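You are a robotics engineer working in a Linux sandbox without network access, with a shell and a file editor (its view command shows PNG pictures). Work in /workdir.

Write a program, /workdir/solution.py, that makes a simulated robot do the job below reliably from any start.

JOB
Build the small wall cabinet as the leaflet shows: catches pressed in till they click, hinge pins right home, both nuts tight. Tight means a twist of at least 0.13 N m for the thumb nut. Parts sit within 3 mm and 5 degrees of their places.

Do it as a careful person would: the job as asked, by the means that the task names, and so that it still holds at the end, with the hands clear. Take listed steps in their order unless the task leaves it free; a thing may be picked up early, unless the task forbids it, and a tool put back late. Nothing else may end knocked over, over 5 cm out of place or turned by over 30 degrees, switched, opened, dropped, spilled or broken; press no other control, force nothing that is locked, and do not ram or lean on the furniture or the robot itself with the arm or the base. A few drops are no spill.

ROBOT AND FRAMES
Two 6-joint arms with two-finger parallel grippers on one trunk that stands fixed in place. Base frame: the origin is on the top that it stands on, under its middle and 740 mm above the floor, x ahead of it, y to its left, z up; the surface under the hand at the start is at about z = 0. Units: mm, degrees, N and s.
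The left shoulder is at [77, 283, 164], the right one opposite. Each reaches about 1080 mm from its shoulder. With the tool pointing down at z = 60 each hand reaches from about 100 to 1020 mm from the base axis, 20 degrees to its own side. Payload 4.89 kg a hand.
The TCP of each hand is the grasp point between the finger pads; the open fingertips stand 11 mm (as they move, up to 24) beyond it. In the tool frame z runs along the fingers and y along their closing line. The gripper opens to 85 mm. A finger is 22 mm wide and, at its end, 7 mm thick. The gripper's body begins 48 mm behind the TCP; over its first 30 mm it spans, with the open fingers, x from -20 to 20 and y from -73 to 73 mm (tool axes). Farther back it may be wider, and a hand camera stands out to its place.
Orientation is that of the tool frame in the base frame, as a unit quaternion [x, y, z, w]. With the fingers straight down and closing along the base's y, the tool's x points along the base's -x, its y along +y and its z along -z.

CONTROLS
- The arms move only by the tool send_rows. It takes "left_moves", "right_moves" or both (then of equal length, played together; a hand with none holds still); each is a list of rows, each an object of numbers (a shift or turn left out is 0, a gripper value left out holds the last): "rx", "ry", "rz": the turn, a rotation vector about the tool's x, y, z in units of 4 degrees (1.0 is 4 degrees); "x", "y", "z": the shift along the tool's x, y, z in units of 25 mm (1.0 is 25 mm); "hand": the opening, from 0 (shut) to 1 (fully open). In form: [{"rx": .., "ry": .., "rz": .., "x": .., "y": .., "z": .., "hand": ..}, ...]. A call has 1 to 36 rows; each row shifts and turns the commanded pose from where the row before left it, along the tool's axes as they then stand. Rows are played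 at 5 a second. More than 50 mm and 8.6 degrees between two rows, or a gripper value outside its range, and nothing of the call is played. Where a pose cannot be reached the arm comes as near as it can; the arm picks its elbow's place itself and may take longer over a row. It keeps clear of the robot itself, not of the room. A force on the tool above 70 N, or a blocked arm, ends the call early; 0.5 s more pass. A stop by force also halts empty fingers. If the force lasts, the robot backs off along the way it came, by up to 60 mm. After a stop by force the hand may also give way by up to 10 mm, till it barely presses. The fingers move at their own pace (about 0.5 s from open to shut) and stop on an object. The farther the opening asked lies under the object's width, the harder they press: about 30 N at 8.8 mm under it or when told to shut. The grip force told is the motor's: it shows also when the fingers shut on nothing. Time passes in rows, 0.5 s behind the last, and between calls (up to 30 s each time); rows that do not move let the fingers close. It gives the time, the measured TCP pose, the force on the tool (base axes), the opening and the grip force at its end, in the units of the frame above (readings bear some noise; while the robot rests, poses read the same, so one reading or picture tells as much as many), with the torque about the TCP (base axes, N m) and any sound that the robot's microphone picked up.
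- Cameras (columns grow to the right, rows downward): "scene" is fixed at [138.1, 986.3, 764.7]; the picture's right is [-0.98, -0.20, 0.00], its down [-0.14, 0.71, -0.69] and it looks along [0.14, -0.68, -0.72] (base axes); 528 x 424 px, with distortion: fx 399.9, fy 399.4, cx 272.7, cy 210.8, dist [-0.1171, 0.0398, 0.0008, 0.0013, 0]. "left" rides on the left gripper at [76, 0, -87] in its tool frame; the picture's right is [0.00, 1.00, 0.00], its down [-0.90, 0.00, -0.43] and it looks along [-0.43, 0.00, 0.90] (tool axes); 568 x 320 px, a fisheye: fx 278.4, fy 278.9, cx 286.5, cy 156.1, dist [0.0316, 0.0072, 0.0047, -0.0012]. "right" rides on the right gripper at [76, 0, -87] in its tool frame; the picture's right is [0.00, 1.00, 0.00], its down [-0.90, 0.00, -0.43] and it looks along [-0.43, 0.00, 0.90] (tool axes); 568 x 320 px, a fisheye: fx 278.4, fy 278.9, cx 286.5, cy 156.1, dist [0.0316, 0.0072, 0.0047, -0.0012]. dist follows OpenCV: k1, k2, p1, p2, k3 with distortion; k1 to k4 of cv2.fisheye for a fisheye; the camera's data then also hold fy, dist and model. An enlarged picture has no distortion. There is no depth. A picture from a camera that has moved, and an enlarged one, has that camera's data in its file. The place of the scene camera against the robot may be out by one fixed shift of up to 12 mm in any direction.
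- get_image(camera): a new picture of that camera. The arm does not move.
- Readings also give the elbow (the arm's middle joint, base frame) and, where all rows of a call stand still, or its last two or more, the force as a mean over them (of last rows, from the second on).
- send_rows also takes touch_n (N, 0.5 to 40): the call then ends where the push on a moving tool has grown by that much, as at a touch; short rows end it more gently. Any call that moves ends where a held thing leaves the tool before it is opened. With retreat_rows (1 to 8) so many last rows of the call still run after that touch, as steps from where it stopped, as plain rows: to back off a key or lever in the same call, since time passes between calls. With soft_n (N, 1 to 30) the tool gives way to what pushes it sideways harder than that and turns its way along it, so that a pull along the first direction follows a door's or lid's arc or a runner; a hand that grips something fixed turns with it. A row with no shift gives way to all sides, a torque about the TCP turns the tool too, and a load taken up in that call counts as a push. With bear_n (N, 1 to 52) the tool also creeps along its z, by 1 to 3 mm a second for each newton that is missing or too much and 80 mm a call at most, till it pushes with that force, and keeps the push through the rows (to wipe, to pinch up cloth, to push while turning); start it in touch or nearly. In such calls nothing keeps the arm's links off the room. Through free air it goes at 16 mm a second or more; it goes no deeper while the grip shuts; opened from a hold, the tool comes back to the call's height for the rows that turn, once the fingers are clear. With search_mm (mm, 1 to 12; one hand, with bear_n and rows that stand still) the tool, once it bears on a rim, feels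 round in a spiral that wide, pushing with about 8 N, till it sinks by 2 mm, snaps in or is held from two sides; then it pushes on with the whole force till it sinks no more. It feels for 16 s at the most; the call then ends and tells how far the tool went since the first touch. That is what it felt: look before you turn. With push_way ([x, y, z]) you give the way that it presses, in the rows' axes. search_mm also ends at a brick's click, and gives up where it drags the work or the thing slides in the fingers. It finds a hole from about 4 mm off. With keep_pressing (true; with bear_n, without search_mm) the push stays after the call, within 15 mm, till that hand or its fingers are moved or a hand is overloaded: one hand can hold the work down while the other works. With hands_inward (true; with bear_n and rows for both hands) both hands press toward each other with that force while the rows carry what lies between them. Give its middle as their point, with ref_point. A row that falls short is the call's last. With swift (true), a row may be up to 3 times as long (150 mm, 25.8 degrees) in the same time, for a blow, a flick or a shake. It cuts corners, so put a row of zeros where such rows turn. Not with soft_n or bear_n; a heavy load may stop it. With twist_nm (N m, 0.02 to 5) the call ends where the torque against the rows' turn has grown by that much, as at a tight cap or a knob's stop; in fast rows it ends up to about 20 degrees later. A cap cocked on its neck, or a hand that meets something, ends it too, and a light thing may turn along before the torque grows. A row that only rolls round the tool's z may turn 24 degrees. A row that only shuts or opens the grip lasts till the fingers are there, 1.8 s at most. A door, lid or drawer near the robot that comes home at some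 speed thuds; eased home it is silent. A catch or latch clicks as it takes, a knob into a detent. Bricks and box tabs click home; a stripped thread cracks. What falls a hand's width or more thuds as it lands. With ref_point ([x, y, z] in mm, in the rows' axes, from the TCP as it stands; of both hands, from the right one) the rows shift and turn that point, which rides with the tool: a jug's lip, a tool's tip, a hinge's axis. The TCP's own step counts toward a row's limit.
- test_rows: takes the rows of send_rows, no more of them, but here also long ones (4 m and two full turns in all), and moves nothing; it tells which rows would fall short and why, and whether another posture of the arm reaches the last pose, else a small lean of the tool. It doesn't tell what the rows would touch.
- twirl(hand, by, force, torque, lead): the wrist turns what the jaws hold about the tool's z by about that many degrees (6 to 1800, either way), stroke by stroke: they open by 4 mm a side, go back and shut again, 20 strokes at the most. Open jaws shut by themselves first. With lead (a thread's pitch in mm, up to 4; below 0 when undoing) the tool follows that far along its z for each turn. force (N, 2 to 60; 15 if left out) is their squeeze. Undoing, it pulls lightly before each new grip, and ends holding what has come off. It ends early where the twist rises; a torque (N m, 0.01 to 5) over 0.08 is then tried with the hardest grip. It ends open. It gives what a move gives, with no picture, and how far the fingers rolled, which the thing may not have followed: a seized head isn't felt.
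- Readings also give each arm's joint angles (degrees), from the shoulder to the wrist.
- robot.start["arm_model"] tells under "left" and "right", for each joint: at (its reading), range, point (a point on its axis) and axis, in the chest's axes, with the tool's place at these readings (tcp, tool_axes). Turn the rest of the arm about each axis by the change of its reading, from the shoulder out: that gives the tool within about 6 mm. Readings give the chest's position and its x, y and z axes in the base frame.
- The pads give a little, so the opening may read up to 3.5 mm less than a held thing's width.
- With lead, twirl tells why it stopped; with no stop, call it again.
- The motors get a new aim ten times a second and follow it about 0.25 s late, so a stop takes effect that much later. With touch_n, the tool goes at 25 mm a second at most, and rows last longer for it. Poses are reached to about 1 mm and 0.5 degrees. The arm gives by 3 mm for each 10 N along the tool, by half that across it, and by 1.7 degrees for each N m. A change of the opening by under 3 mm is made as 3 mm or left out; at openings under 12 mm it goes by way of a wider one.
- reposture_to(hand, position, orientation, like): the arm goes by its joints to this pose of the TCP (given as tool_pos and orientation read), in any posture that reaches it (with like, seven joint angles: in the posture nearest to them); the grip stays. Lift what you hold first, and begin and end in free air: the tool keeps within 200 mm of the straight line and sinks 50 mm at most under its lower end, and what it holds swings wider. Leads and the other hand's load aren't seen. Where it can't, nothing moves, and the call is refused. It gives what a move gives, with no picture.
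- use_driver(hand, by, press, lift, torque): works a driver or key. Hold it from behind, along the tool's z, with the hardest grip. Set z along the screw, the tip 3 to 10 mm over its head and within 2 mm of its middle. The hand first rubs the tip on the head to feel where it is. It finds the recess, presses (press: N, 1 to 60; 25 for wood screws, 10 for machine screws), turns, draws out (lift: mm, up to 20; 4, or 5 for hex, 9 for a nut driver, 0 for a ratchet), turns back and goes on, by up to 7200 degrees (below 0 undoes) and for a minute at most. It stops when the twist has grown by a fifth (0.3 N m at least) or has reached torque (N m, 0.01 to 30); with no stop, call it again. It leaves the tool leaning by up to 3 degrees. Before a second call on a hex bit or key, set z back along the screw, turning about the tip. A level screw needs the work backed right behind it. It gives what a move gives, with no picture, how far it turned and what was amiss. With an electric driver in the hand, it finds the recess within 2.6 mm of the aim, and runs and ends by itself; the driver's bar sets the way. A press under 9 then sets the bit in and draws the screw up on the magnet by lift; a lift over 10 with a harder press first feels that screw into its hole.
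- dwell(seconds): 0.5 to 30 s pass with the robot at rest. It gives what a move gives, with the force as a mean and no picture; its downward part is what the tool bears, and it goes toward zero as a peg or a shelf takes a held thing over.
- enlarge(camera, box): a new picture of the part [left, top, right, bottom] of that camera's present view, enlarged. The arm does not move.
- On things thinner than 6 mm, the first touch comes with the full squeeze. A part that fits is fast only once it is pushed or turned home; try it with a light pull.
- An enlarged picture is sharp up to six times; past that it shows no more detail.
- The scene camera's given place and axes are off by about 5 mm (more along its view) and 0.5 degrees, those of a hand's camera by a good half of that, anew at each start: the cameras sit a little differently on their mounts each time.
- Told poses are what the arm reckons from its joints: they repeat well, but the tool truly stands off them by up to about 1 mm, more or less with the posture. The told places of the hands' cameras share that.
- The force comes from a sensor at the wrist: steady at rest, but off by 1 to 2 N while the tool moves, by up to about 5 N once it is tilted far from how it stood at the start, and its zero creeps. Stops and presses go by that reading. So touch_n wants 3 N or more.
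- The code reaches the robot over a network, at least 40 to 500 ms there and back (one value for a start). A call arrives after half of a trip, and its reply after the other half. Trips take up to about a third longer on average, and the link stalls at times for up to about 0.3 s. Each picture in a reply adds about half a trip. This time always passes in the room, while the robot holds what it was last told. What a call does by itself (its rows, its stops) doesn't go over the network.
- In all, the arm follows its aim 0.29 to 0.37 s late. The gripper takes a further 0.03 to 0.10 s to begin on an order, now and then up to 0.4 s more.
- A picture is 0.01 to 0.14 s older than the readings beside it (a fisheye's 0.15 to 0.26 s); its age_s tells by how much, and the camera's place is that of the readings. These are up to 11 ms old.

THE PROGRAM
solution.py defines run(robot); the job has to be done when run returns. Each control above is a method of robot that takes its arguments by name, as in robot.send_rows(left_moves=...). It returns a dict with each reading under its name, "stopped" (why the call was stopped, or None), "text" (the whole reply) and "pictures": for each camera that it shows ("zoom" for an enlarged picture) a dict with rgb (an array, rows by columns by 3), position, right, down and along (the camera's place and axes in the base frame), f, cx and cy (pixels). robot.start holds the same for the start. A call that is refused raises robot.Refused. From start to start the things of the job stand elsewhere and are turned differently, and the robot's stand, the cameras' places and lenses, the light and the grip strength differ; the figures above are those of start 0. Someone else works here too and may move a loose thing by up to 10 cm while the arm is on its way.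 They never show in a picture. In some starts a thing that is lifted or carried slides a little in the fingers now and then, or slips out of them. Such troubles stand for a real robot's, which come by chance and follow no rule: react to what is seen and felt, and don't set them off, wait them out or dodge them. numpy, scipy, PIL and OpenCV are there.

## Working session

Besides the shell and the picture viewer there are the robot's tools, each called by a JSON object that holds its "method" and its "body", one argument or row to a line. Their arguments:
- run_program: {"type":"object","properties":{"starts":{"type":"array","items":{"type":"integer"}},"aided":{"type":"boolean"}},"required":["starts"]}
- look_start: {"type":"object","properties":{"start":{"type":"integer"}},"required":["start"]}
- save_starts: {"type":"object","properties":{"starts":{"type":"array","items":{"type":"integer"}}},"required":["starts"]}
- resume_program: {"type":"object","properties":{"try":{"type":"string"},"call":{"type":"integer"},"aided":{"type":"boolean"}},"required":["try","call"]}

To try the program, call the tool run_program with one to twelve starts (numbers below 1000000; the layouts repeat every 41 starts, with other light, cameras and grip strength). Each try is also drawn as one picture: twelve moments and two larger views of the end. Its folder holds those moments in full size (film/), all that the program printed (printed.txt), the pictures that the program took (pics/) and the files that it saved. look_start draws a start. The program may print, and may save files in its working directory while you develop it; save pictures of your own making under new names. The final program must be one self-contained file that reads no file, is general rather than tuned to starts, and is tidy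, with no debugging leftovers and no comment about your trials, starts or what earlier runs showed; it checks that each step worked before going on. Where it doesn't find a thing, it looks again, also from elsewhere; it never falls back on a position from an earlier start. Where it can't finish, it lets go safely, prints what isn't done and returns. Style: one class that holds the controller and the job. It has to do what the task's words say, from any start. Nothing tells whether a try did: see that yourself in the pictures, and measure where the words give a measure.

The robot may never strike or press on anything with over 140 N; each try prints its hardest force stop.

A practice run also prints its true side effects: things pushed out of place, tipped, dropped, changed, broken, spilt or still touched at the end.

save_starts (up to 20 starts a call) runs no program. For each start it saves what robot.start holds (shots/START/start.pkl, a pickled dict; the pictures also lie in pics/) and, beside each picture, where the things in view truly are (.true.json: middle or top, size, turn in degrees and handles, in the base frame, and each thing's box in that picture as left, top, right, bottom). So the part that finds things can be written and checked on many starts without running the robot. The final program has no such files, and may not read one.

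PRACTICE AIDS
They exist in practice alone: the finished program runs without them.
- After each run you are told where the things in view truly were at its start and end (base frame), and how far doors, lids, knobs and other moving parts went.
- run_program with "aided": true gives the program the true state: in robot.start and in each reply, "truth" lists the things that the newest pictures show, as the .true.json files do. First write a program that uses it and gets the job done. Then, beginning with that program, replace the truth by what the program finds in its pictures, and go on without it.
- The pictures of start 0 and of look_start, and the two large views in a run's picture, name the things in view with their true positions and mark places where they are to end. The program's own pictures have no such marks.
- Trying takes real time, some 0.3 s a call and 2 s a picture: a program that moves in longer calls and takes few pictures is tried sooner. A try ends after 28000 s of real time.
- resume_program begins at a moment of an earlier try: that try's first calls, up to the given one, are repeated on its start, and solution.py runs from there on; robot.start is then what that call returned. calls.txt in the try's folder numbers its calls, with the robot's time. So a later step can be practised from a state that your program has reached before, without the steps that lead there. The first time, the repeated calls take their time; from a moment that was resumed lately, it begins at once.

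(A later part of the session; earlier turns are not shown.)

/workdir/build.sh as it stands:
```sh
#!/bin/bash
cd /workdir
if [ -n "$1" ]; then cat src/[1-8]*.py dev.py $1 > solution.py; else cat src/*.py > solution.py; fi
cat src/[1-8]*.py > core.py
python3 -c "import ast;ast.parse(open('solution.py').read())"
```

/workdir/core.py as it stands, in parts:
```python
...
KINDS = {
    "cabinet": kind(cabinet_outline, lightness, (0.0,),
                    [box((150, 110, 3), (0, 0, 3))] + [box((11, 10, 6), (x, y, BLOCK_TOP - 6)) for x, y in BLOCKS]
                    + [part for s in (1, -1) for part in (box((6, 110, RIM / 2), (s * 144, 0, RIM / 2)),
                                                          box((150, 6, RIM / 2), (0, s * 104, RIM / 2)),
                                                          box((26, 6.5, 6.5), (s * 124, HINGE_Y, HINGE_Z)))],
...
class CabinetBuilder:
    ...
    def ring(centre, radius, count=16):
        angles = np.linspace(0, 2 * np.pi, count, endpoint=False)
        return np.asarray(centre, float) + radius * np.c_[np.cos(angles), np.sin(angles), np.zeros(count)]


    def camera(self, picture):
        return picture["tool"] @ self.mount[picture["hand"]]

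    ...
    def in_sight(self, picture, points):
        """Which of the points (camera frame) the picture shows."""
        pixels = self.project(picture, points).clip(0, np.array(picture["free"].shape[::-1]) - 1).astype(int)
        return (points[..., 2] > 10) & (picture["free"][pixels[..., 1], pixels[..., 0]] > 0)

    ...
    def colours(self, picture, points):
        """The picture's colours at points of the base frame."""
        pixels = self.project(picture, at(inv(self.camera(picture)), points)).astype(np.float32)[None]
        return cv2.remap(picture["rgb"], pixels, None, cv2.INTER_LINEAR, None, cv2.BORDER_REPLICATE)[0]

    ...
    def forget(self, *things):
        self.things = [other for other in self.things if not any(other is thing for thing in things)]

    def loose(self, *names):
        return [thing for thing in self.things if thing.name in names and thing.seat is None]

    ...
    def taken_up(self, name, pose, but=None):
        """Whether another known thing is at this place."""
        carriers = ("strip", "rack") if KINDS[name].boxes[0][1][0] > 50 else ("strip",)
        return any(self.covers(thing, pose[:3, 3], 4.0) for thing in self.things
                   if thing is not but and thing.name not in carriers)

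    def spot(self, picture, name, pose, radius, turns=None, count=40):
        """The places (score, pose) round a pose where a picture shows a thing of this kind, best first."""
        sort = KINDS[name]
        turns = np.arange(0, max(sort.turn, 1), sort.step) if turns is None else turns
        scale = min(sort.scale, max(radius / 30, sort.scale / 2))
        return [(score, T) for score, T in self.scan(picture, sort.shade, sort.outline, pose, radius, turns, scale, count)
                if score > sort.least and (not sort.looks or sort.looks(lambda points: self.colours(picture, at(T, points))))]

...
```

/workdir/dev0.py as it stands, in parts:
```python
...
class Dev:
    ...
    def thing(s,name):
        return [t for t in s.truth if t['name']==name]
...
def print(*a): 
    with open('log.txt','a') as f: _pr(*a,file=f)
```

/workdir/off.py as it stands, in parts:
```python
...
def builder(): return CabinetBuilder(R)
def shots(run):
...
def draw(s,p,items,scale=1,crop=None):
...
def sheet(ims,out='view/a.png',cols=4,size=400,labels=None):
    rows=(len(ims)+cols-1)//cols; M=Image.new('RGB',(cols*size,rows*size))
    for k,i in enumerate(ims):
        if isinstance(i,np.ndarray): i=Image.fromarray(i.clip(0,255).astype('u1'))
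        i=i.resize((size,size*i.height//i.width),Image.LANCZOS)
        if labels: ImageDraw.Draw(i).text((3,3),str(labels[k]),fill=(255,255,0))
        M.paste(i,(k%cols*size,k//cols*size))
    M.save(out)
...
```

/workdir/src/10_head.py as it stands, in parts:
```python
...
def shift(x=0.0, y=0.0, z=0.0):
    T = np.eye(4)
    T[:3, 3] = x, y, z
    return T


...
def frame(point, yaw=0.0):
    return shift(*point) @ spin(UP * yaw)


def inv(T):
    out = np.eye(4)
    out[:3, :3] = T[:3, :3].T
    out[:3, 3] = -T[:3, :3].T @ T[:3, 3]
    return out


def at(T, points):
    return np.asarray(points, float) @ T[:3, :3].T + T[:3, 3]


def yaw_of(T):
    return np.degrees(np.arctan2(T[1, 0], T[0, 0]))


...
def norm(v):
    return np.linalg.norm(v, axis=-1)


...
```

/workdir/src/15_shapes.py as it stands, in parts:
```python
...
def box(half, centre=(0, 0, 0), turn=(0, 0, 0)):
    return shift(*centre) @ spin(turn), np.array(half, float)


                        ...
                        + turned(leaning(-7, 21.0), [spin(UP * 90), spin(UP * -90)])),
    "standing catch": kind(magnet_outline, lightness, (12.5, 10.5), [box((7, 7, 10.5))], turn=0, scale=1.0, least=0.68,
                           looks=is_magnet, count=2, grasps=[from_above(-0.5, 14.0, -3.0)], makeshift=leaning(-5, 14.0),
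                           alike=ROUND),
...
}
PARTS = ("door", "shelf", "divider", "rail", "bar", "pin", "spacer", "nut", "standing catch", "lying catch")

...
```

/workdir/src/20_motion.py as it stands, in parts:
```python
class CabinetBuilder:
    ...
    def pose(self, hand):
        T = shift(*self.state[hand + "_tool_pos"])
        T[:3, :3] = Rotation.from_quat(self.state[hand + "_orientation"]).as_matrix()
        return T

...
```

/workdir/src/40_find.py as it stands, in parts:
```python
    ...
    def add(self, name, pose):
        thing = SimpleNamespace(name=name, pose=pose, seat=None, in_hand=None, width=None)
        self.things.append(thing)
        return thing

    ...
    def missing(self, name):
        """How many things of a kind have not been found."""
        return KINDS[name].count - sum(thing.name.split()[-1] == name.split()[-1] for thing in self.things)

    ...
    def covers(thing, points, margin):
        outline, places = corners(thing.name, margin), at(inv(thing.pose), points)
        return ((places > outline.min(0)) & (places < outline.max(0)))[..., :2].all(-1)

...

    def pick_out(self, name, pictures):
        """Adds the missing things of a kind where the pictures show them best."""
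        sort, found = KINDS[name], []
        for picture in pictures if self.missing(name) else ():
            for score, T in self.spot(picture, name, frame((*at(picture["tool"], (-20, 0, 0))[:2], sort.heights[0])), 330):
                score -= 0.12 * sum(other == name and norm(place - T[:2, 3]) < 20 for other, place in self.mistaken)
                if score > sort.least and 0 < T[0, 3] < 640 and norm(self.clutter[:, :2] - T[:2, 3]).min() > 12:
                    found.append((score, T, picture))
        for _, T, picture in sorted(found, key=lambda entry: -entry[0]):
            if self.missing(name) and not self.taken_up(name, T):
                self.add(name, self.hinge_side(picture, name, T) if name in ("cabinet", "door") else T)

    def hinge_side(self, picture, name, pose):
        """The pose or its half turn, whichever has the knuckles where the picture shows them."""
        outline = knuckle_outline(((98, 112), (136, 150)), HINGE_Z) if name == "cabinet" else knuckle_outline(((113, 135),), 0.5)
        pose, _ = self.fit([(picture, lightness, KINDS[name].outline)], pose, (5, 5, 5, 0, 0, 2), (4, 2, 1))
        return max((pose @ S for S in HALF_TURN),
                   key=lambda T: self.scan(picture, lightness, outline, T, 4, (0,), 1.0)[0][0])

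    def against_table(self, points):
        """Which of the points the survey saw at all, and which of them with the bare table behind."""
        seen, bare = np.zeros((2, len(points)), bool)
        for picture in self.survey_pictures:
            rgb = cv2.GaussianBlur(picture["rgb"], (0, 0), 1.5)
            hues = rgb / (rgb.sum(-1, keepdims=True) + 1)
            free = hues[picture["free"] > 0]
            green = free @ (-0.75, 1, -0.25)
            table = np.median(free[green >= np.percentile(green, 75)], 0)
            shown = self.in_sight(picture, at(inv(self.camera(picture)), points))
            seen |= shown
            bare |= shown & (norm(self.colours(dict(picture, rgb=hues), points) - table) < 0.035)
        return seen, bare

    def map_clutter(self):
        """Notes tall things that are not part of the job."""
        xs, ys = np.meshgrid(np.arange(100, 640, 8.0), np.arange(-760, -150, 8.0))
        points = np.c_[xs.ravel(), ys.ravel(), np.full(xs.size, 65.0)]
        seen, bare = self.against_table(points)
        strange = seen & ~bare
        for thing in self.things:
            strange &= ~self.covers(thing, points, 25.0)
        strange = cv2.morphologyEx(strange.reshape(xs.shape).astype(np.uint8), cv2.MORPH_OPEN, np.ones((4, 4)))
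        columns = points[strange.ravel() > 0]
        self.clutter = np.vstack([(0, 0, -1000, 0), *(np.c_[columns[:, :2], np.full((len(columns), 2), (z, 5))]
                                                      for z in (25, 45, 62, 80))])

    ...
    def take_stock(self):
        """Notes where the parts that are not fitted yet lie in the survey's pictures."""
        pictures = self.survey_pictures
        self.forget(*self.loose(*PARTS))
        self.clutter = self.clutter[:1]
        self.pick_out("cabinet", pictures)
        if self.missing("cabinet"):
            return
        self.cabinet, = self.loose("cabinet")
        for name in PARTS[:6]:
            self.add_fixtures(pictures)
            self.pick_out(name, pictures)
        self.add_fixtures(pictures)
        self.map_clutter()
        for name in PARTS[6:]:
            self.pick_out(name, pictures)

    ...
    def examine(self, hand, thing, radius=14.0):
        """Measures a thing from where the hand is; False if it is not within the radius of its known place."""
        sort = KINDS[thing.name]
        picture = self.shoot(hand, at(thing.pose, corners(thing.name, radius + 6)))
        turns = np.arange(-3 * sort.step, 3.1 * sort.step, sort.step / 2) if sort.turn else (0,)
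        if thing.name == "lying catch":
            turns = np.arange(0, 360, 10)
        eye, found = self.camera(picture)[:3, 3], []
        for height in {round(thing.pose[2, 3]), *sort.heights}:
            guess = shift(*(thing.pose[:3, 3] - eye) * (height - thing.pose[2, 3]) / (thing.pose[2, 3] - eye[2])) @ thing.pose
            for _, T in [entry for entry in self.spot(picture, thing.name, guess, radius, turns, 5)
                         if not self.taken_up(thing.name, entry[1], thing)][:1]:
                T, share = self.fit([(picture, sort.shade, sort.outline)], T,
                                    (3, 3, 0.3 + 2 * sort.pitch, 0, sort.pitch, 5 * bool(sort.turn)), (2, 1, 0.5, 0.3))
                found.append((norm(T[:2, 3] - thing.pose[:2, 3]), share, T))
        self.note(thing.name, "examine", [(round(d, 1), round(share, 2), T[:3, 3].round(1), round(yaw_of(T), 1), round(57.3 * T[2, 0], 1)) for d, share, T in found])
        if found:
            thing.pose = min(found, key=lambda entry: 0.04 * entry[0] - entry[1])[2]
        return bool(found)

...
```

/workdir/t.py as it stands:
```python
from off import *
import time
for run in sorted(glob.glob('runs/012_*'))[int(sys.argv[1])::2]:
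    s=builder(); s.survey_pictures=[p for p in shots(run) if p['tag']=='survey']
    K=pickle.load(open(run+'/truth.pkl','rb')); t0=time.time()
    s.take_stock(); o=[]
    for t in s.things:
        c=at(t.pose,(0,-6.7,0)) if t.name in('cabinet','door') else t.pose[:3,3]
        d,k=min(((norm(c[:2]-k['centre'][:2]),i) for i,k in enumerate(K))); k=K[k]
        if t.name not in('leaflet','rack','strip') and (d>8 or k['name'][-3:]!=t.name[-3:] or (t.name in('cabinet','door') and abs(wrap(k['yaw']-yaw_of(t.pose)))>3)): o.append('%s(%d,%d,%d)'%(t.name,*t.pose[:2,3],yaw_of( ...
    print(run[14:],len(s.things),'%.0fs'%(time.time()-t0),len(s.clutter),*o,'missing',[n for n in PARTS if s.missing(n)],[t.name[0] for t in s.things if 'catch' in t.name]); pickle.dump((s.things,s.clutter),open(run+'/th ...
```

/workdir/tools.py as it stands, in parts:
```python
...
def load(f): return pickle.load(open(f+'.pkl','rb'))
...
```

View /workdir/view/a.png

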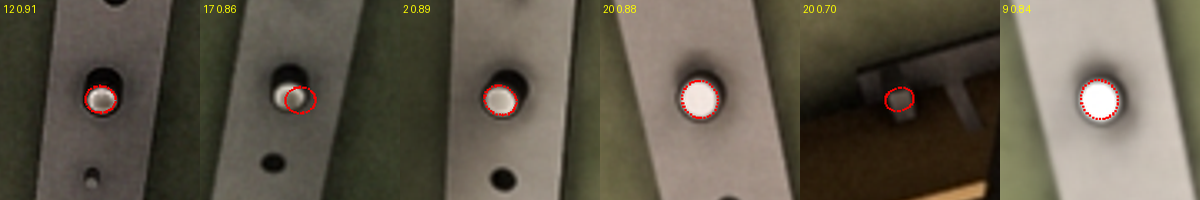

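```bash
cd /workdir && cat > t3.py <<'EOF'
from off import *
for run in sorted(glob.glob('runs/012_*'))[int(sys.argv[1])::2]:
    s=builder(); s.survey_pictures=[p for p in shots(run) if p['tag']=='survey']
    s.things,s.clutter=pickle.load(open(run+'/things2.pkl','rb')); s.forget(*s.loose('standing catch'))
    K=pickle.load(open(run+'/truth.pkl','rb'))
    for name in ('standing catch','lying catch'):
      out=[]
      for i,p in enumerate(s.survey_pictures):
        for score,T in s.spot(p,name,frame((*at(p["tool"], (-20, 0, 0))[:2], KINDS[name].heights[0])), 330):
            if s.taken_up(name,T): continue
            d,k=min((norm(T[:2,3]-k['centre'][:2]),k['name']) for k in K)
            r=s.spot(p,name,T,5,turns=None if name[0]=='s' else np.arange(-20,21,10),count=1)
            out.append('%s%d:%.2f/%.2f'%('T' if d<12 and 'catch' in k else 'f(%d,%d)'%tuple(T[:2,3]),i,score,r[0][0] if r else 0))
      print(run[14:],name,*sorted(out))
EOF
python3 t3.py 0 > o1.txt & python3 t3.py 1 > o2.txt; wait; cat o1.txt o2.txt
```

```text
11 standing catch f(291,63)1:0.68/0.00 f(291,72)1:0.69/0.00 f(307,59)3:0.69/0.00 f(307,67)3:0.69/0.00 f(335,-103)3:0.70/0.00 f(353,-219)5:0.68/0.00
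11 lying catch T3:0.77/0.70 T3:0.81/0.75 T6:0.69/0.66 T6:0.73/0.70 f(-46,32)3:0.55/0.00 f(-46,7)3:0.53/0.53 f(2,8)3:0.61/0.00 f(21,-1)6:0.55/0.00 f(24,39)6:0.55/0.00 f(246,-382)4:0.56/0.00 f(247,228)2:0.50/0.00 f(258,-384)4:0.59/0.00 f(262,-292)4:0.53/0.00 f(271,-392)4:0.55/0.00 f(318,-583)5:0.57/0.00 f(320,-361)4:0.57/0.00 f(320,-494)5:0.63/0.52 f(324,-314)4:0.58/0.51 f(324,390)1:0.54/0.00 f(325,-427)5:0.63/0.56 f(332,-33)3:0.52/0.00 f(336,-309)4:0.65/0.53 f(336,76)3:0.54/0.00 f(338,-334)5:0.62/0.54 f(339,-412)4:0.62/0.00 f(343,-430)4:0.56/0.52 f(345,-480)5:0.58/0.00 f(355,-577)5:0.62/0.52 f(363,-433)4:0.52/0.00 f(417,-324)4:0.63/0.60 f(417,-403)5:0.67/0.56 f(420,-306)5:0.58/0.51 f(420,-512)5:0.63/0.00 f(429,-430)5:0.56/0.00 f(434,-308)4:0.61/0.00 f(434,-486)5:0.61/0.54 f(438,-330)5:0.67/0.58 f(438,-412)4:0.57/0.00 f(452,-310)4:0.55/0.00 f(455,513)0:0.51/0.00 f(530,5)4:0.52/0.00 f(534,80)1:0.64/0.57 f(540,278)2:0.56/0.00 f(541,383)1:0.56/0.00 f(545,75)3:0.58/0.56 f(560,178)2:0.51/0.00 f(562,218)2:0.58/0.00 f(567,-475)4:0.57/0.00 f(568,13)1:0.53/0.00 f(568,46)4:0.53/0.00 f(582,186)2:0.58/0.00 f(600,484)2:0.51/0.00 f(601,483)0:0.56/0.00 f(674,503)1:0.61/0.55 f(835,386)0:0.58/0.00
13 standing catch f(332,-26)1:0.68/0.00 f(354,-71)3:0.69/0.00
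13 lying catch T3:0.74/0.73 T3:0.77/0.76 T6:0.68/0.67 T6:0.70/0.74 f(-66,0)3:0.63/0.61 f(131,75)3:0.63/0.00 f(242,-394)4:0.60/0.00 f(242,-582)5:0.56/0.00 f(251,-391)4:0.59/0.00 f(26,0)6:0.54/0.00 f(260,-400)4:0.61/0.00 f(27,36)6:0.53/0.00 f(276,192)2:0.55/0.00 f(297,305)6:0.61/0.56 f(316,-511)5:0.61/0.00 f(317,-403)5:0.54/0.00 f(319,-429)5:0.62/0.51 f(335,-496)5:0.64/0.59 f(336,-446)5:0.58/0.00 f(340,-598)5:0.69/0.61 f(348,-597)5:0.69/0.63 f(355,-74)3:0.55/0.00 f(420,-417)5:0.63/0.54 f(421,-619)5:0.61/0.55 f(422,-513)5:0.61/0.00 f(422,-530)5:0.63/0.56 f(428,-440)5:0.60/0.50 f(434,690)0:0.54/0.00 f(436,-499)5:0.60/0.52 f(446,-597)5:0.62/0.53 f(489,-43)3:0.51/0.00 f(502,-105)4:0.61/0.53 f(508,-146)4:0.64/0.56 f(512,295)0:0.53/0.52 f(513,292)1:0.55/0.00 f(519,268)0:0.52/0.00 f(530,222)1:0.56/0.00 f(531,202)3:0.52/0.57 f(541,196)1:0.55/0.00 f(556,329)6:0.64/0.51 f(563,93)1:0.54/0.53 f(578,141)1:0.52/0.00 f(579,-8)1:0.62/0.56 f(579,60)4:0.67/0.55 f(595,392)2:0.54/0.00 f(600,390)0:0.58/0.00 f(679,396)1:0.61/0.00
2 standing catch T2:0.92/0.89 f(300,183)2:0.69/0.00 f(314,91)4:0.69/0.00 f(320,51)4:0.69/0.00 f(368,-135)5:0.68/0.00 f(535,123)4:0.69/0.00 f(613,-435)5:0.71/0.00
2 lying catch T1:0.58/0.00 T1:0.75/0.75 T2:0.53/0.00 T2:0.73/0.74 T3:0.61/0.55 f(-43,7)3:0.51/0.00 f(-58,-21)6:0.54/0.50 f(-60,-2)3:0.61/0.56 f(-7,-19)6:0.51/0.00 f(190,595)2:0.56/0.00 f(201,62)6:0.51/0.00 f(240,-250)5:0.53/0.00 f(25,0)6:0.53/0.00 f(252,-377)4:0.60/0.00 f(253,-345)5:0.53/0.00 f(257,-286)4:0.55/0.00 f(262,-341)5:0.56/0.00 f(265,-248)5:0.53/0.00 f(270,-296)4:0.54/0.00 f(272,-393)4:0.54/0.00 f(28,44)6:0.55/0.00 f(29,12)6:0.53/0.00 f(29,30)6:0.53/0.00 f(301,180)2:0.63/0.00 f(312,-338)4:0.54/0.00 f(317,-352)4:0.59/0.51 f(322,-219)4:0.54/0.51 f(325,-423)5:0.57/0.00 f(330,186)2:0.52/0.00 f(337,19)3:0.59/0.00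 f(341,-304)4:0.65/0.53 f(346,-209)6:0.51/0.00 f(346,-429)4:0.53/0.00 f(349,-329)5:0.64/0.53 f(352,-230)4:0.54/0.52 f(354,-212)6:0.51/0.00 f(372,-191)5:0.52/0.50 f(413,-221)4:0.54/0.00 f(413,-322)4:0.62/0.56 f(421,-303)5:0.54/0.00 f(424,-201)5:0.54/0.00 f(424,-206)4:0.58/0.00 f(424,-395)5:0.60/0.00 f(427,-406)4:0.54/0.00 f(430,-422)5:0.54/0.00 f(433,-359)4:0.54/0.00 f(442,-305)4:0.65/0.56 f(442,-326)5:0.63/0.57 f(449,-359)4:0.59/0.00 f(456,-220)4:0.55/0.00 f(456,-545)5:0.59/0.00 f(458,-247)4:0.58/0.00 f(458,-349)4:0.54/0.00 f(460,-331)4:0.54/0.52 f(464,-561)5:0.52/0.00 f(468,625)2:0.51/0.00 f(480,-410)5:0.53/0.00 f(503,101)1:0.65/0.57 f(512,98)4:0.54/0.55 f(534,207)3:0.58/0.57 f(539,522)1:0.57/0.51 f(539,75)3:0.50/0.00 f(545,416)1:0.54/0.51 f(551,387)2:0.55/0.00 f(552,255)2:0.53/0.53 f(554,358)2:0.52/0.00 f(557,210)2:0.51/0.00 f(571,-380)4:0.55/0.00 f(586,-478)4:0.58/0.00 f(587,-448)4:0.55/0.00 f(607,-429)5:0.58/0.00 f(609,639)0:0.52/0.00 f(689,-466)4:0.62/0.61 f(7,-19)6:0.59/0.00 f(786,642)0:0.73/0.63 f(818,555)0:0.60/0.00 f(838,540)0:0.53/0.52 f(849,627)0:0.55/0.00 f(854,531)0:0.51/0.00
5 standing catch f(441,-54)5:0.71/0.00 f(441,-95)5:0.71/0.00 f(489,-46)1:0.69/0.00
5 lying catch T3:0.71/0.65 T3:0.77/0.70 T6:0.69/0.60 T6:0.69/0.71 f(-62,-16)6:0.57/0.00 f(-62,0)3:0.59/0.55 f(158,-31)5:0.54/0.00 f(191,121)3:0.60/0.52 f(191,131)3:0.56/0.00 f(193,113)3:0.59/0.50 f(193,215)6:0.58/0.60 f(193,248)6:0.54/0.00 f(193,70)3:0.59/0.54 f(193,81)3:0.59/0.53 f(193,96)3:0.60/0.54 f(194,185)6:0.58/0.52 f(194,229)6:0.58/0.54 f(194,45)3:0.55/0.00 f(220,237)6:0.59/0.51 f(232,-43)3:0.60/0.00 f(249,248)6:0.57/0.00 f(251,-300)5:0.52/0.00 f(27,4)6:0.54/0.00 f(271,-501)5:0.58/0.00 f(283,-406)5:0.71/0.59 f(286,-495)5:0.52/0.00 f(295,-594)5:0.71/0.57 f(302,-490)5:0.52/0.00 f(316,334)2:0.60/0.51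 f(317,-304)5:0.53/0.00 f(323,-625)5:0.57/0.51 f(324,-418)5:0.55/0.00 f(325,250)6:0.57/0.00 f(334,-41)3:0.57/0.00 f(363,254)6:0.63/0.00 f(370,-522)5:0.68/0.57 f(371,-414)5:0.65/0.51 f(371,-423)5:0.66/0.56 f(371,-619)5:0.62/0.53 f(373,-514)5:0.67/0.55 f(379,-441)5:0.55/0.51 f(383,-431)4:0.53/0.00 f(383,-497)5:0.58/0.00 f(396,-595)5:0.66/0.54 f(397,-31)5:0.57/0.00 f(405,-93)6:0.63/0.54 f(419,-239)5:0.52/0.00 f(420,-26)1:0.52/0.00 f(443,-56)1:0.59/0.54 f(471,262)6:0.64/0.00 f(479,-35)3:0.55/0.00 f(490,241)6:0.57/0.57 f(519,95)1:0.55/0.00 f(524,-17)1:0.55/0.00 f(524,191)3:0.64/0.57 f(526,140)4:0.57/0.00 f(529,16)4:0.63/0.56 f(547,382)2:0.54/0.00 f(557,382)2:0.53/0.54 f(617,381)1:0.57/0.00 f(737,148)1:0.54/0.00 f(738,270)1:0.62/0.00 f(748,20)4:0.67/0.61 f(773,335)1:0.59/0.55
12 standing catch T1:0.91/0.89 T3:0.88/0.85 T6:0.92/0.91 f(274,-233)5:0.68/0.00 f(305,-69)3:0.70/0.00 f(305,-78)3:0.69/0.00
12 lying catch T1:0.56/0.00 T3:0.78/0.76 T6:0.51/0.00 T6:0.64/0.70 f(-55,-16)6:0.57/0.53 f(-63,2)3:0.61/0.62 f(1,13)3:0.57/0.00 f(12,207)6:0.50/0.51 f(13,-13)6:0.53/0.00 f(238,331)2:0.55/0.00 f(244,35)4:0.56/0.00 f(262,-215)6:0.55/0.00 f(309,318)6:0.63/0.52 f(330,-487)5:0.52/0.52 f(333,-558)5:0.55/0.00 f(335,-454)5:0.59/0.51 f(353,-547)5:0.68/0.55 f(36,13)6:0.50/0.00 f(364,-602)5:0.55/0.00 f(372,-660)5:0.57/0.56 f(415,-118)6:0.53/0.00 f(427,-148)6:0.56/0.00 f(429,-476)5:0.62/0.00 f(429,-577)5:0.59/0.00 f(441,-69)3:0.54/0.50 f(446,-550)5:0.61/0.00 f(452,-158)6:0.53/0.00 f(476,-163)5:0.56/0.00 f(486,-82)5:0.53/0.00 f(523,253)1:0.57/0.50 f(528,81)6:0.57/0.53 f(531,154)1:0.56/0.00 f(535,-50)1:0.59/0.62 f(536,50)1:0.55/0.53 f(537,5)4:0.64/0.51 f(551,-56)3:0.56/0.50 f(559,-92)3:0.58/0.00 f(560,7)3:0.59/0.51 f(780,291)1:0.63/0.60
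17 standing catch T3:0.89/0.85 T6:0.88/0.86 f(303,-32)4:0.69/0.00 f(306,-125)3:0.71/0.00 f(316,16)1:0.69/0.00 f(328,21)3:0.69/0.00 f(435,-416)4:0.70/0.00 f(526,-57)4:0.68/0.00 f(538,-52)5:0.69/0.00
17 lying catch T2:0.60/0.57 T3:0.63/0.62 f(-54,35)3:0.52/0.00 f(-64,-19)6:0.53/0.00 f(2,-17)6:0.59/0.50 f(222,376)2:0.51/0.00 f(244,-397)4:0.61/0.58 f(256,-395)4:0.59/0.00 f(263,-403)4:0.59/0.00 f(317,-406)5:0.55/0.00 f(323,-505)5:0.60/0.00 f(325,-429)5:0.57/0.51 f(328,-603)5:0.57/0.51 f(333,-440)5:0.57/0.52 f(338,-494)5:0.59/0.52 f(344,-596)5:0.69/0.58 f(344,25)1:0.54/0.51 f(351,-490)5:0.62/0.53 f(373,-537)5:0.55/0.00 f(425,-407)5:0.61/0.00 f(425,-423)5:0.62/0.00 f(425,-524)5:0.62/0.50 f(425,-617)5:0.57/0.53 f(427,-512)5:0.61/0.00 f(433,-440)5:0.57/0.00 f(439,-497)5:0.57/0.53 f(464,19)3:0.55/0.52 f(496,-86)6:0.59/0.53 f(559,27)1:0.61/0.53 f(562,-66)1:0.52/0.00 f(567,228)1:0.52/0.00 f(567,331)1:0.56/0.00 f(568,124)1:0.56/0.00 f(569,100)4:0.63/0.53 f(569,46)4:0.58/0.00 f(571,271)1:0.51/0.00 f(586,385)2:0.53/0.00 f(668,387)1:0.58/0.00
20 standing catch T3:0.91/0.88 T6:0.83/0.78 f(263,210)2:0.68/0.00 f(266,201)2:0.68/0.00 f(29,-23)6:0.69/0.00 f(357,-4)3:0.68/0.00 f(360,-13)3:0.69/0.00 f(366,-92)3:0.79/0.70 f(371,-97)6:0.75/0.00 f(382,-204)4:0.73/0.00 f(388,-239)4:0.69/0.00 f(393,-273)4:0.70/0.00 f(463,-88)5:0.72/0.00 f(499,-80)1:0.78/0.70 f(502,-71)3:0.78/0.68 f(582,-68)5:0.68/0.00
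20 lying catch T2:0.63/0.00 T3:0.75/0.75 T6:0.50/0.00 T6:0.72/0.65 f(-59,10)3:0.53/0.54 f(-73,0)3:0.63/0.55 f(116,162)6:0.58/0.00 f(133,224)6:0.55/0.00 f(234,311)1:0.53/0.00 f(243,-400)4:0.62/0.00 f(247,-585)5:0.55/0.00 f(257,-404)4:0.62/0.00 f(275,337)1:0.53/0.00 f(28,-1)6:0.50/0.00 f(28,39)6:0.54/0.00 f(29,16)6:0.50/0.00 f(290,328)6:0.62/0.56 f(308,-115)6:0.58/0.00 f(317,-409)5:0.54/0.00 f(327,-442)5:0.53/0.00 f(328,-111)6:0.50/0.00 f(329,-610)5:0.58/0.00 f(333,-501)5:0.64/0.53 f(334,355)1:0.52/0.00 f(335,-394)5:0.56/0.00 f(342,-602)5:0.67/0.54 f(352,-105)6:0.56/0.50 f(352,-602)5:0.67/0.60 f(355,-107)3:0.50/0.00 f(362,-103)6:0.61/0.54 f(363,6)1:0.58/0.51 f(374,-171)6:0.51/0.00 f(383,11)3:0.55/0.00 f(4,-22)6:0.60/0.52 f(414,-307)4:0.66/0.56 f(424,-425)5:0.62/0.51 f(424,-525)5:0.59/0.00 f(425,-623)5:0.55/0.00 f(437,-501)5:0.59/0.00 f(447,-34)3:0.65/0.51 f(450,-601)5:0.56/0.53 f(490,34)3:0.54/0.00 f(496,-84)3:0.52/0.00 f(497,322)0:0.54/0.53 f(501,306)0:0.52/0.51 f(504,-81)6:0.64/0.57 f(507,295)0:0.53/0.52 f(508,283)0:0.55/0.51 f(508,300)1:0.56/0.00 f(510,283)6:0.51/0.00 f(511,275)3:0.52/0.00 f(514,269)0:0.56/0.54 f(517,271)1:0.51/0.00 f(538,186)3:0.57/0.00 f(541,188)6:0.60/0.55 f(550,170)1:0.58/0.51 f(572,143)4:0.58/0.52 f(573,68)1:0.66/0.56 f(579,32)1:0.53/0.00 f(730,-91)1:0.64/0.63 f(773,256)0:0.66/0.61 f(819,238)0:0.63/0.63
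9 standing catch T3:0.88/0.84 T6:0.80/0.72 f(299,-1)3:0.69/0.00 f(299,8)3:0.68/0.00 f(310,-76)4:0.70/0.00 f(319,-130)3:0.69/0.00 f(322,-72)5:0.71/0.00
9 lying catch T3:0.76/0.72 T6:0.69/0.64 f(-50,33)3:0.53/0.00 f(-58,-20)6:0.62/0.54 f(221,14)1:0.52/0.00 f(226,7)4:0.53/0.00 f(242,-395)4:0.54/0.00 f(254,51)3:0.59/0.00 f(260,-392)4:0.57/0.00 f(31,41)6:0.54/0.00 f(312,17)1:0.57/0.53 f(317,-405)5:0.52/0.00 f(319,-427)5:0.52/0.00 f(321,-109)6:0.55/0.00 f(329,-599)5:0.55/0.52 f(332,-493)5:0.66/0.56 f(336,-387)5:0.52/0.00 f(339,-423)4:0.52/0.00 f(344,-590)5:0.71/0.60 f(348,-486)5:0.56/0.00 f(4,-18)6:0.60/0.54 f(422,-417)5:0.60/0.00 f(422,-516)5:0.60/0.00 f(424,-615)5:0.56/0.51 f(431,-437)5:0.53/0.00 f(437,6)3:0.51/0.00 f(438,-489)5:0.61/0.00 f(446,-590)5:0.60/0.54 f(500,-89)6:0.59/0.00 f(530,76)6:0.58/0.00 f(530,80)4:0.61/0.54 f(531,16)1:0.64/0.58 f(535,324)1:0.56/0.00 f(536,219)2:0.60/0.00 f(537,117)1:0.54/0.00 f(545,18)3:0.56/0.53 f(559,230)2:0.54/0.00 f(579,402)2:0.55/0.00
```

```bash
cd /workdir && python3 - <<'EOF'
import re
p='src/40_find.py'; s=open(p).read()
old=s[s.index('    def pick_out('):s.index('    def hinge_side(')]
new='''    def pick_out(self, name, pictures):
        """Adds the missing things of a kind where the pictures show them best."""
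        sort, found = KINDS[name], []
        for picture in pictures if self.missing(name) else ():
            for score, T in self.spot(picture, name, frame((*at(picture["tool"], (-20, 0, 0))[:2], sort.heights[0])), 330):
                score -= 0.12 * sum(other == name and norm(place - T[:2, 3]) < 20 for other, place in self.mistaken)
                if name in SMALL_PARTS:
                    score -= 0.4 * max(0.8 - self.openness(picture, T[:3, 3]), 0)
                if score > sort.least and 0 < T[0, 3] < 640 and norm(self.clutter[:, :2] - T[:2, 3]).min() > 12:
                    found.append((score, T, picture))
        for score, T, picture in sorted(found, key=lambda entry: -entry[0]):
            if self.missing(name) and not self.taken_up(name, T):
                self.add(name, self.hinge_side(picture, name, T) if name in ("cabinet", "door") else T).score = score

'''
s=s.replace(old,new)
old=s[s.index('    def against_table('):s.index('    def map_clutter(')]
new='''    def shows_table(self, picture, points):
        """Which of the points a picture shows at all, and which of them with the bare table behind."""
        if "hues" not in picture:
            rgb = cv2.GaussianBlur(picture["rgb"], (0, 0), 1.5)
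            hues = rgb / (rgb.sum(-1, keepdims=True) + 1)
            free = hues[picture["free"] > 0]
            green = free @ (-0.75, 1, -0.25)
            picture["hues"] = hues - np.median(free[green >= np.percentile(green, 75)], 0)
        shown = self.in_sight(picture, at(inv(self.camera(picture)), points))
        return shown, shown & (norm(self.colours(dict(picture, rgb=picture["hues"]), points)) < 0.035)

    def against_table(self, points):
        return np.any([self.shows_table(picture, points) for picture in self.survey_pictures], 0)

    def openness(self, picture, place):
        """The share of bare table or strip round a place."""
        around = self.ring(place * (1, 1, 0.5), 23, 24)
        shown, bare = self.shows_table(picture, around)
        for strip in self.loose("strip"):
            bare |= self.covers(strip, around, 8.0)
        return bare[shown].sum() / max(shown.sum(), 8)

'''
s=s.replace(old,new)
s=s.replace('for name in PARTS[:6]:','for name in LARGE_PARTS:').replace('for name in PARTS[6:]:','for name in SMALL_PARTS:')
open(p,'w').write(s)
p='src/15_shapes.py'; s=open(p).read()
s=s.replace('''PARTS = ("door", "shelf", "divider", "rail", "bar", "pin", "spacer", "nut", "standing catch", "lying catch")''','''LARGE_PARTS = ("door", "shelf", "divider", "rail", "bar", "pin")
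SMALL_PARTS = ("spacer", "nut", "standing catch", "lying catch")
PARTS = LARGE_PARTS + SMALL_PARTS''')
s=s.replace('''[box((7, 7, 10.5))], turn=0, scale=1.0, least=0.68,
                           looks=is_magnet''','''[box((7, 7, 10.5))], turn=0, scale=1.0, least=0.73,
                           looks=is_magnet''')
open(p,'w').write(s)
p='t.py'; s=open(p).read()
s=s.replace("[t.name[0] for t in s.things if 'catch' in t.name]","' '.join('%s%.2f'%(t.name[:2],t.score) for t in s.things if hasattr(t,'score'))")
open(p,'w').write(s)
EOF
./build.sh; python3 t.py 0 > o1.txt & python3 t.py 1 > o2.txt; wait; cat o1.txt o2.txt
```

```text
11 20 44s 1081 nut(69,183,0) missing [] ca0.79 do0.82 sh0.88 sh0.88 di0.86 ra0.83 ra0.82 ra0.82 ba0.87 pi0.88 pi0.88 sp0.90 sp0.90 nu0.88 nu0.86 ly0.81 ly0.77
13 20 40s 1101 nut(128,62,0) missing [] ca0.78 do0.87 sh0.87 sh0.82 di0.88 ra0.85 ra0.84 ra0.84 ba0.90 pi0.89 pi0.89 sp0.91 sp0.91 nu0.89 nu0.89 ly0.77 ly0.74
2 20 44s 1573 nut(131,259,0) missing [] ca0.76 do0.75 sh0.88 sh0.87 di0.85 ra0.84 ra0.84 ra0.83 ba0.91 pi0.90 pi0.90 sp0.92 sp0.92 nu0.88 nu0.87 st0.92 ly0.75
5 20 45s 965 missing [] ca0.79 do0.88 sh0.87 sh0.83 di0.86 ra0.86 ra0.84 ra0.84 ba0.90 pi0.90 pi0.90 sp0.90 sp0.89 nu0.90 nu0.89 ly0.77 ly0.71
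12 20 44s 785 bar(418,-352,21) nut(239,51,0) missing [] ca0.76 do0.88 sh0.90 sh0.89 di0.89 ra0.84 ra0.83 ra0.81 ba0.85 pi0.89 pi0.89 sp0.92 sp0.92 nu0.87 nu0.87 st0.92 ly0.78
17 20 40s 1089 nut(279,128,0) missing [] ca0.77 do0.88 sh0.85 sh0.83 di0.86 ra0.84 ra0.84 ra0.84 ba0.87 pi0.90 pi0.89 sp0.91 sp0.90 nu0.89 nu0.87 st0.89 ly0.63
20 20 43s 1085 divider(484,-114,9) bar(472,-312,9) spacer(447,-50,0) nut(108,175,0) missing [] ca0.76 do0.85 sh0.87 sh0.84 di0.82 ra0.82 ra0.82 ra0.81 ba0.78 pi0.88 pi0.88 sp0.92 sp0.90 nu0.88 nu0.88 st0.91 ly0.75
9 20 46s 1109 nut(87,152,0) missing [] ca0.77 do0.82 sh0.89 sh0.86 di0.85 ra0.82 ra0.81 ra0.81 ba0.90 pi0.88 pi0.87 sp0.91 sp0.88 nu0.87 nu0.86 st0.88 ly0.76
```

```bash
cd /workdir && cat > t3.py <<'EOF'
from off import *
run='runs/012_start20'
s=builder(); s.survey_pictures=[p for p in shots(run) if p['tag']=='survey']
s.things,s.clutter=pickle.load(open(run+'/things2.pkl','rb'))
K=pickle.load(open(run+'/truth.pkl','rb'))
print([(k['name'],k['centre'],k['yaw']) for k in K if k['centre'][1]<0])
for i,p in enumerate(s.survey_pictures):
    print(i,[(round(sc,2),T[:2,3].round(),round(yaw_of(T))) for sc,T in s.spot(p,'divider',frame((*at(p["tool"], (-20, 0, 0))[:2], 35)), 330,count=3)])
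sheet([draw(s,s.survey_pictures[i],[(t.pose,KINDS[t.name].outline) for t in s.things if t.name in('divider','bar','shelf')],1) for i in (1,4,5,6)],cols=2,size=568)
EOF
python3 t3.py
```

```text
[('slotted shelf', [444.0, -131.0, 42.0], 9.0), ('slotted shelf', [449.0, -165.0, 42.0], 9.0), ('long divider', [438.0, -96.0, 35.0], 9.0), ('guard rail', [455.0, -200.0, 22.0], -81.0), ('guard rail', [460.0, -235.0, 22.0], -81.0), ('guard rail', [466.0, -269.0, 22.0], -81.0), ('spacer', [451.0, -42.0, 10.0], 171.0), ('pull bar', [471.0, -304.0, 22.0], 9.0)]
0 [(0.61, array([695., 322.]), 154)]
1 [(0.7, array([315., 142.]), 106), (0.7, array([305., 176.]), 106), (0.68, array([309., 162.]), 106)]
2 [(0.63, array([525., 226.]), 106)]
3 [(0.67, array([311., 187.]), 106), (0.67, array([321., 153.]), 106), (0.66, array([437., -95.]), 10)]
4 [(0.82, array([432., -98.]), 10), (0.72, array([ 406., -102.]), 10), (0.68, array([468., -92.]), 8)]
5 [(0.82, array([ 484., -114.]), 10), (0.79, array([438., -96.]), 10), (0.74, array([464., -92.]), 10)]
6 [(0.8, array([440., -99.]), 10), (0.72, array([ 428., -101.]), 10), (0.71, array([ 416., -103.]), 10)]
```

View /workdir/view/a.png

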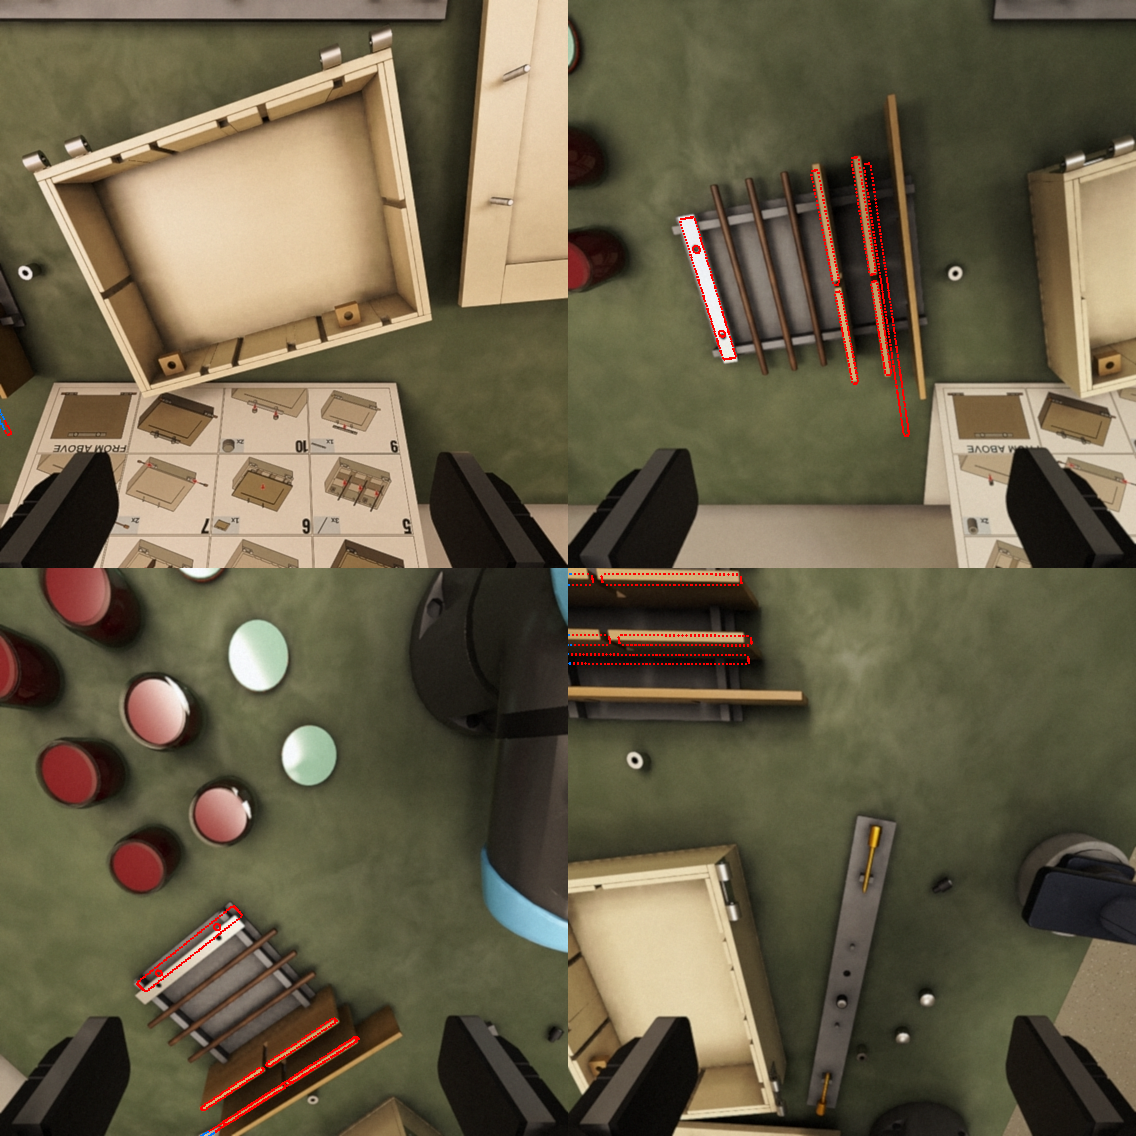

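```bash
cd /workdir && python3 - <<'EOF'
p='src/40_find.py'; s=open(p).read()
old=s[s.index('    def pick_out('):s.index('    def hinge_side(')]
new='''    def along_sight(self, picture, pose, height):
        """A pose moved along the line of sight to a height."""
        sight = pose[:3, 3] - self.camera(picture)[:3, 3]
        return shift(*sight * (height - pose[2, 3]) / sight[2]) @ pose

    def pick_out(self, name, pictures):
        """Adds the missing things of a kind where the pictures show them best and agree."""
        sort, found = KINDS[name], []
        for i, picture in enumerate(pictures if self.missing(name) else ()):
            for score, T in self.spot(picture, name, frame((*at(picture["tool"], (-20, 0, 0))[:2], sort.heights[0])), 330):
                score -= 0.12 * sum(other == name and norm(place - T[:2, 3]) < 20 for other, place in self.mistaken)
                if name in SMALL_PARTS:
                    score -= 0.4 * max(0.8 - self.openness(picture, T[:3, 3]), 0)
                if score > sort.least and 0 < T[0, 3] < 640 and norm(self.clutter[:, :2] - T[:2, 3]).min() > 12:
                    found += [(score - 0.005 * k, i, self.along_sight(picture, T, height))
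                              for k, height in enumerate(sort.heights)]
        if not found:
            return
        scores, sources, poses = (np.array(column) for column in zip(*found))
        backing = (scores - sort.least) * np.exp(-(cdist(poses[:, :3, 3], poses[:, :3, 3]) / 12) ** 2)
        merits = scores + 0.25 * sum((backing * (sources == i)).max(1) * (sources != i) for i in set(sources))
        for k in np.argsort(-merits):
            if self.missing(name) and not self.taken_up(name, poses[k]):
                self.add(name, self.hinge_side(pictures[sources[k]], name, poses[k]) if name in ("cabinet", "door") else poses[k]).score = merits[k]

'''
s=s.replace(old,new)
s=s.replace('''        eye, found = self.camera(picture)[:3, 3], []
''','''        found = []
''').replace('''            guess = shift(*(thing.pose[:3, 3] - eye) * (height - thing.pose[2, 3]) / (thing.pose[2, 3] - eye[2])) @ thing.pose
''','''            guess = self.along_sight(picture, thing.pose, height)
''')
open(p,'w').write(s)
p='t.py'; s=open(p).read()
s=s.replace("'%s%.2f'%(t.name[:2],t.score)","'%s%d'%(t.name[:2],t.pose[2,3])")
open(p,'w').write(s)
EOF
./build.sh; python3 t.py 0 > o1.txt & python3 t.py 1 > o2.txt; wait; cat o1.txt o2.txt
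```

```text
11 20 50s 1081 nut(69,183,0) missing [] ca0 do29 sh42 sh42 di35 ra22 ra22 ra22 ba4 pi24 pi24 sp10 sp10 nu8 nu8 ly7 ly7
13 20 46s 1101 nut(128,62,0) missing [] ca0 do29 sh42 sh42 di35 ra22 ra22 ra22 ba4 pi24 pi24 sp10 sp10 nu8 nu8 ly7 ly7
2 20 41s 1573 nut(131,259,0) missing [] ca-2 do27 sh42 sh42 di35 ra22 ra22 ra22 ba4 pi24 pi24 sp10 sp10 nu8 nu8 st12 ly7
5 20 39s 965 missing [] ca-3 do26 sh42 sh42 di35 ra22 ra22 ra22 ba4 pi24 pi24 sp10 sp10 nu8 nu8 ly7 ly7
12 20 47s 785 nut(233,46,0) missing [] ca-1 do26 sh42 sh42 di35 ra22 ra22 ra22 ba22 pi24 pi24 sp10 sp10 nu8 nu8 st12 ly7
17 20 47s 1089 nut(279,128,0) missing [] ca1 do31 sh42 sh42 di35 ra22 ra22 ra22 ba4 pi24 pi24 sp10 sp10 nu8 nu8 st12 ly7
20 20 41s 1085 nut(108,175,0) missing [] ca5 do35 sh42 sh42 di35 ra22 ra22 ra22 ba22 pi24 pi24 sp20 sp10 nu8 nu8 st12 ly7
9 20 40s 1109 nut(87,152,0) missing [] ca3 do33 sh42 sh42 di35 ra22 ra22 ra22 ba4 pi24 pi24 sp10 sp10 nu8 nu8 st12 ly7
```

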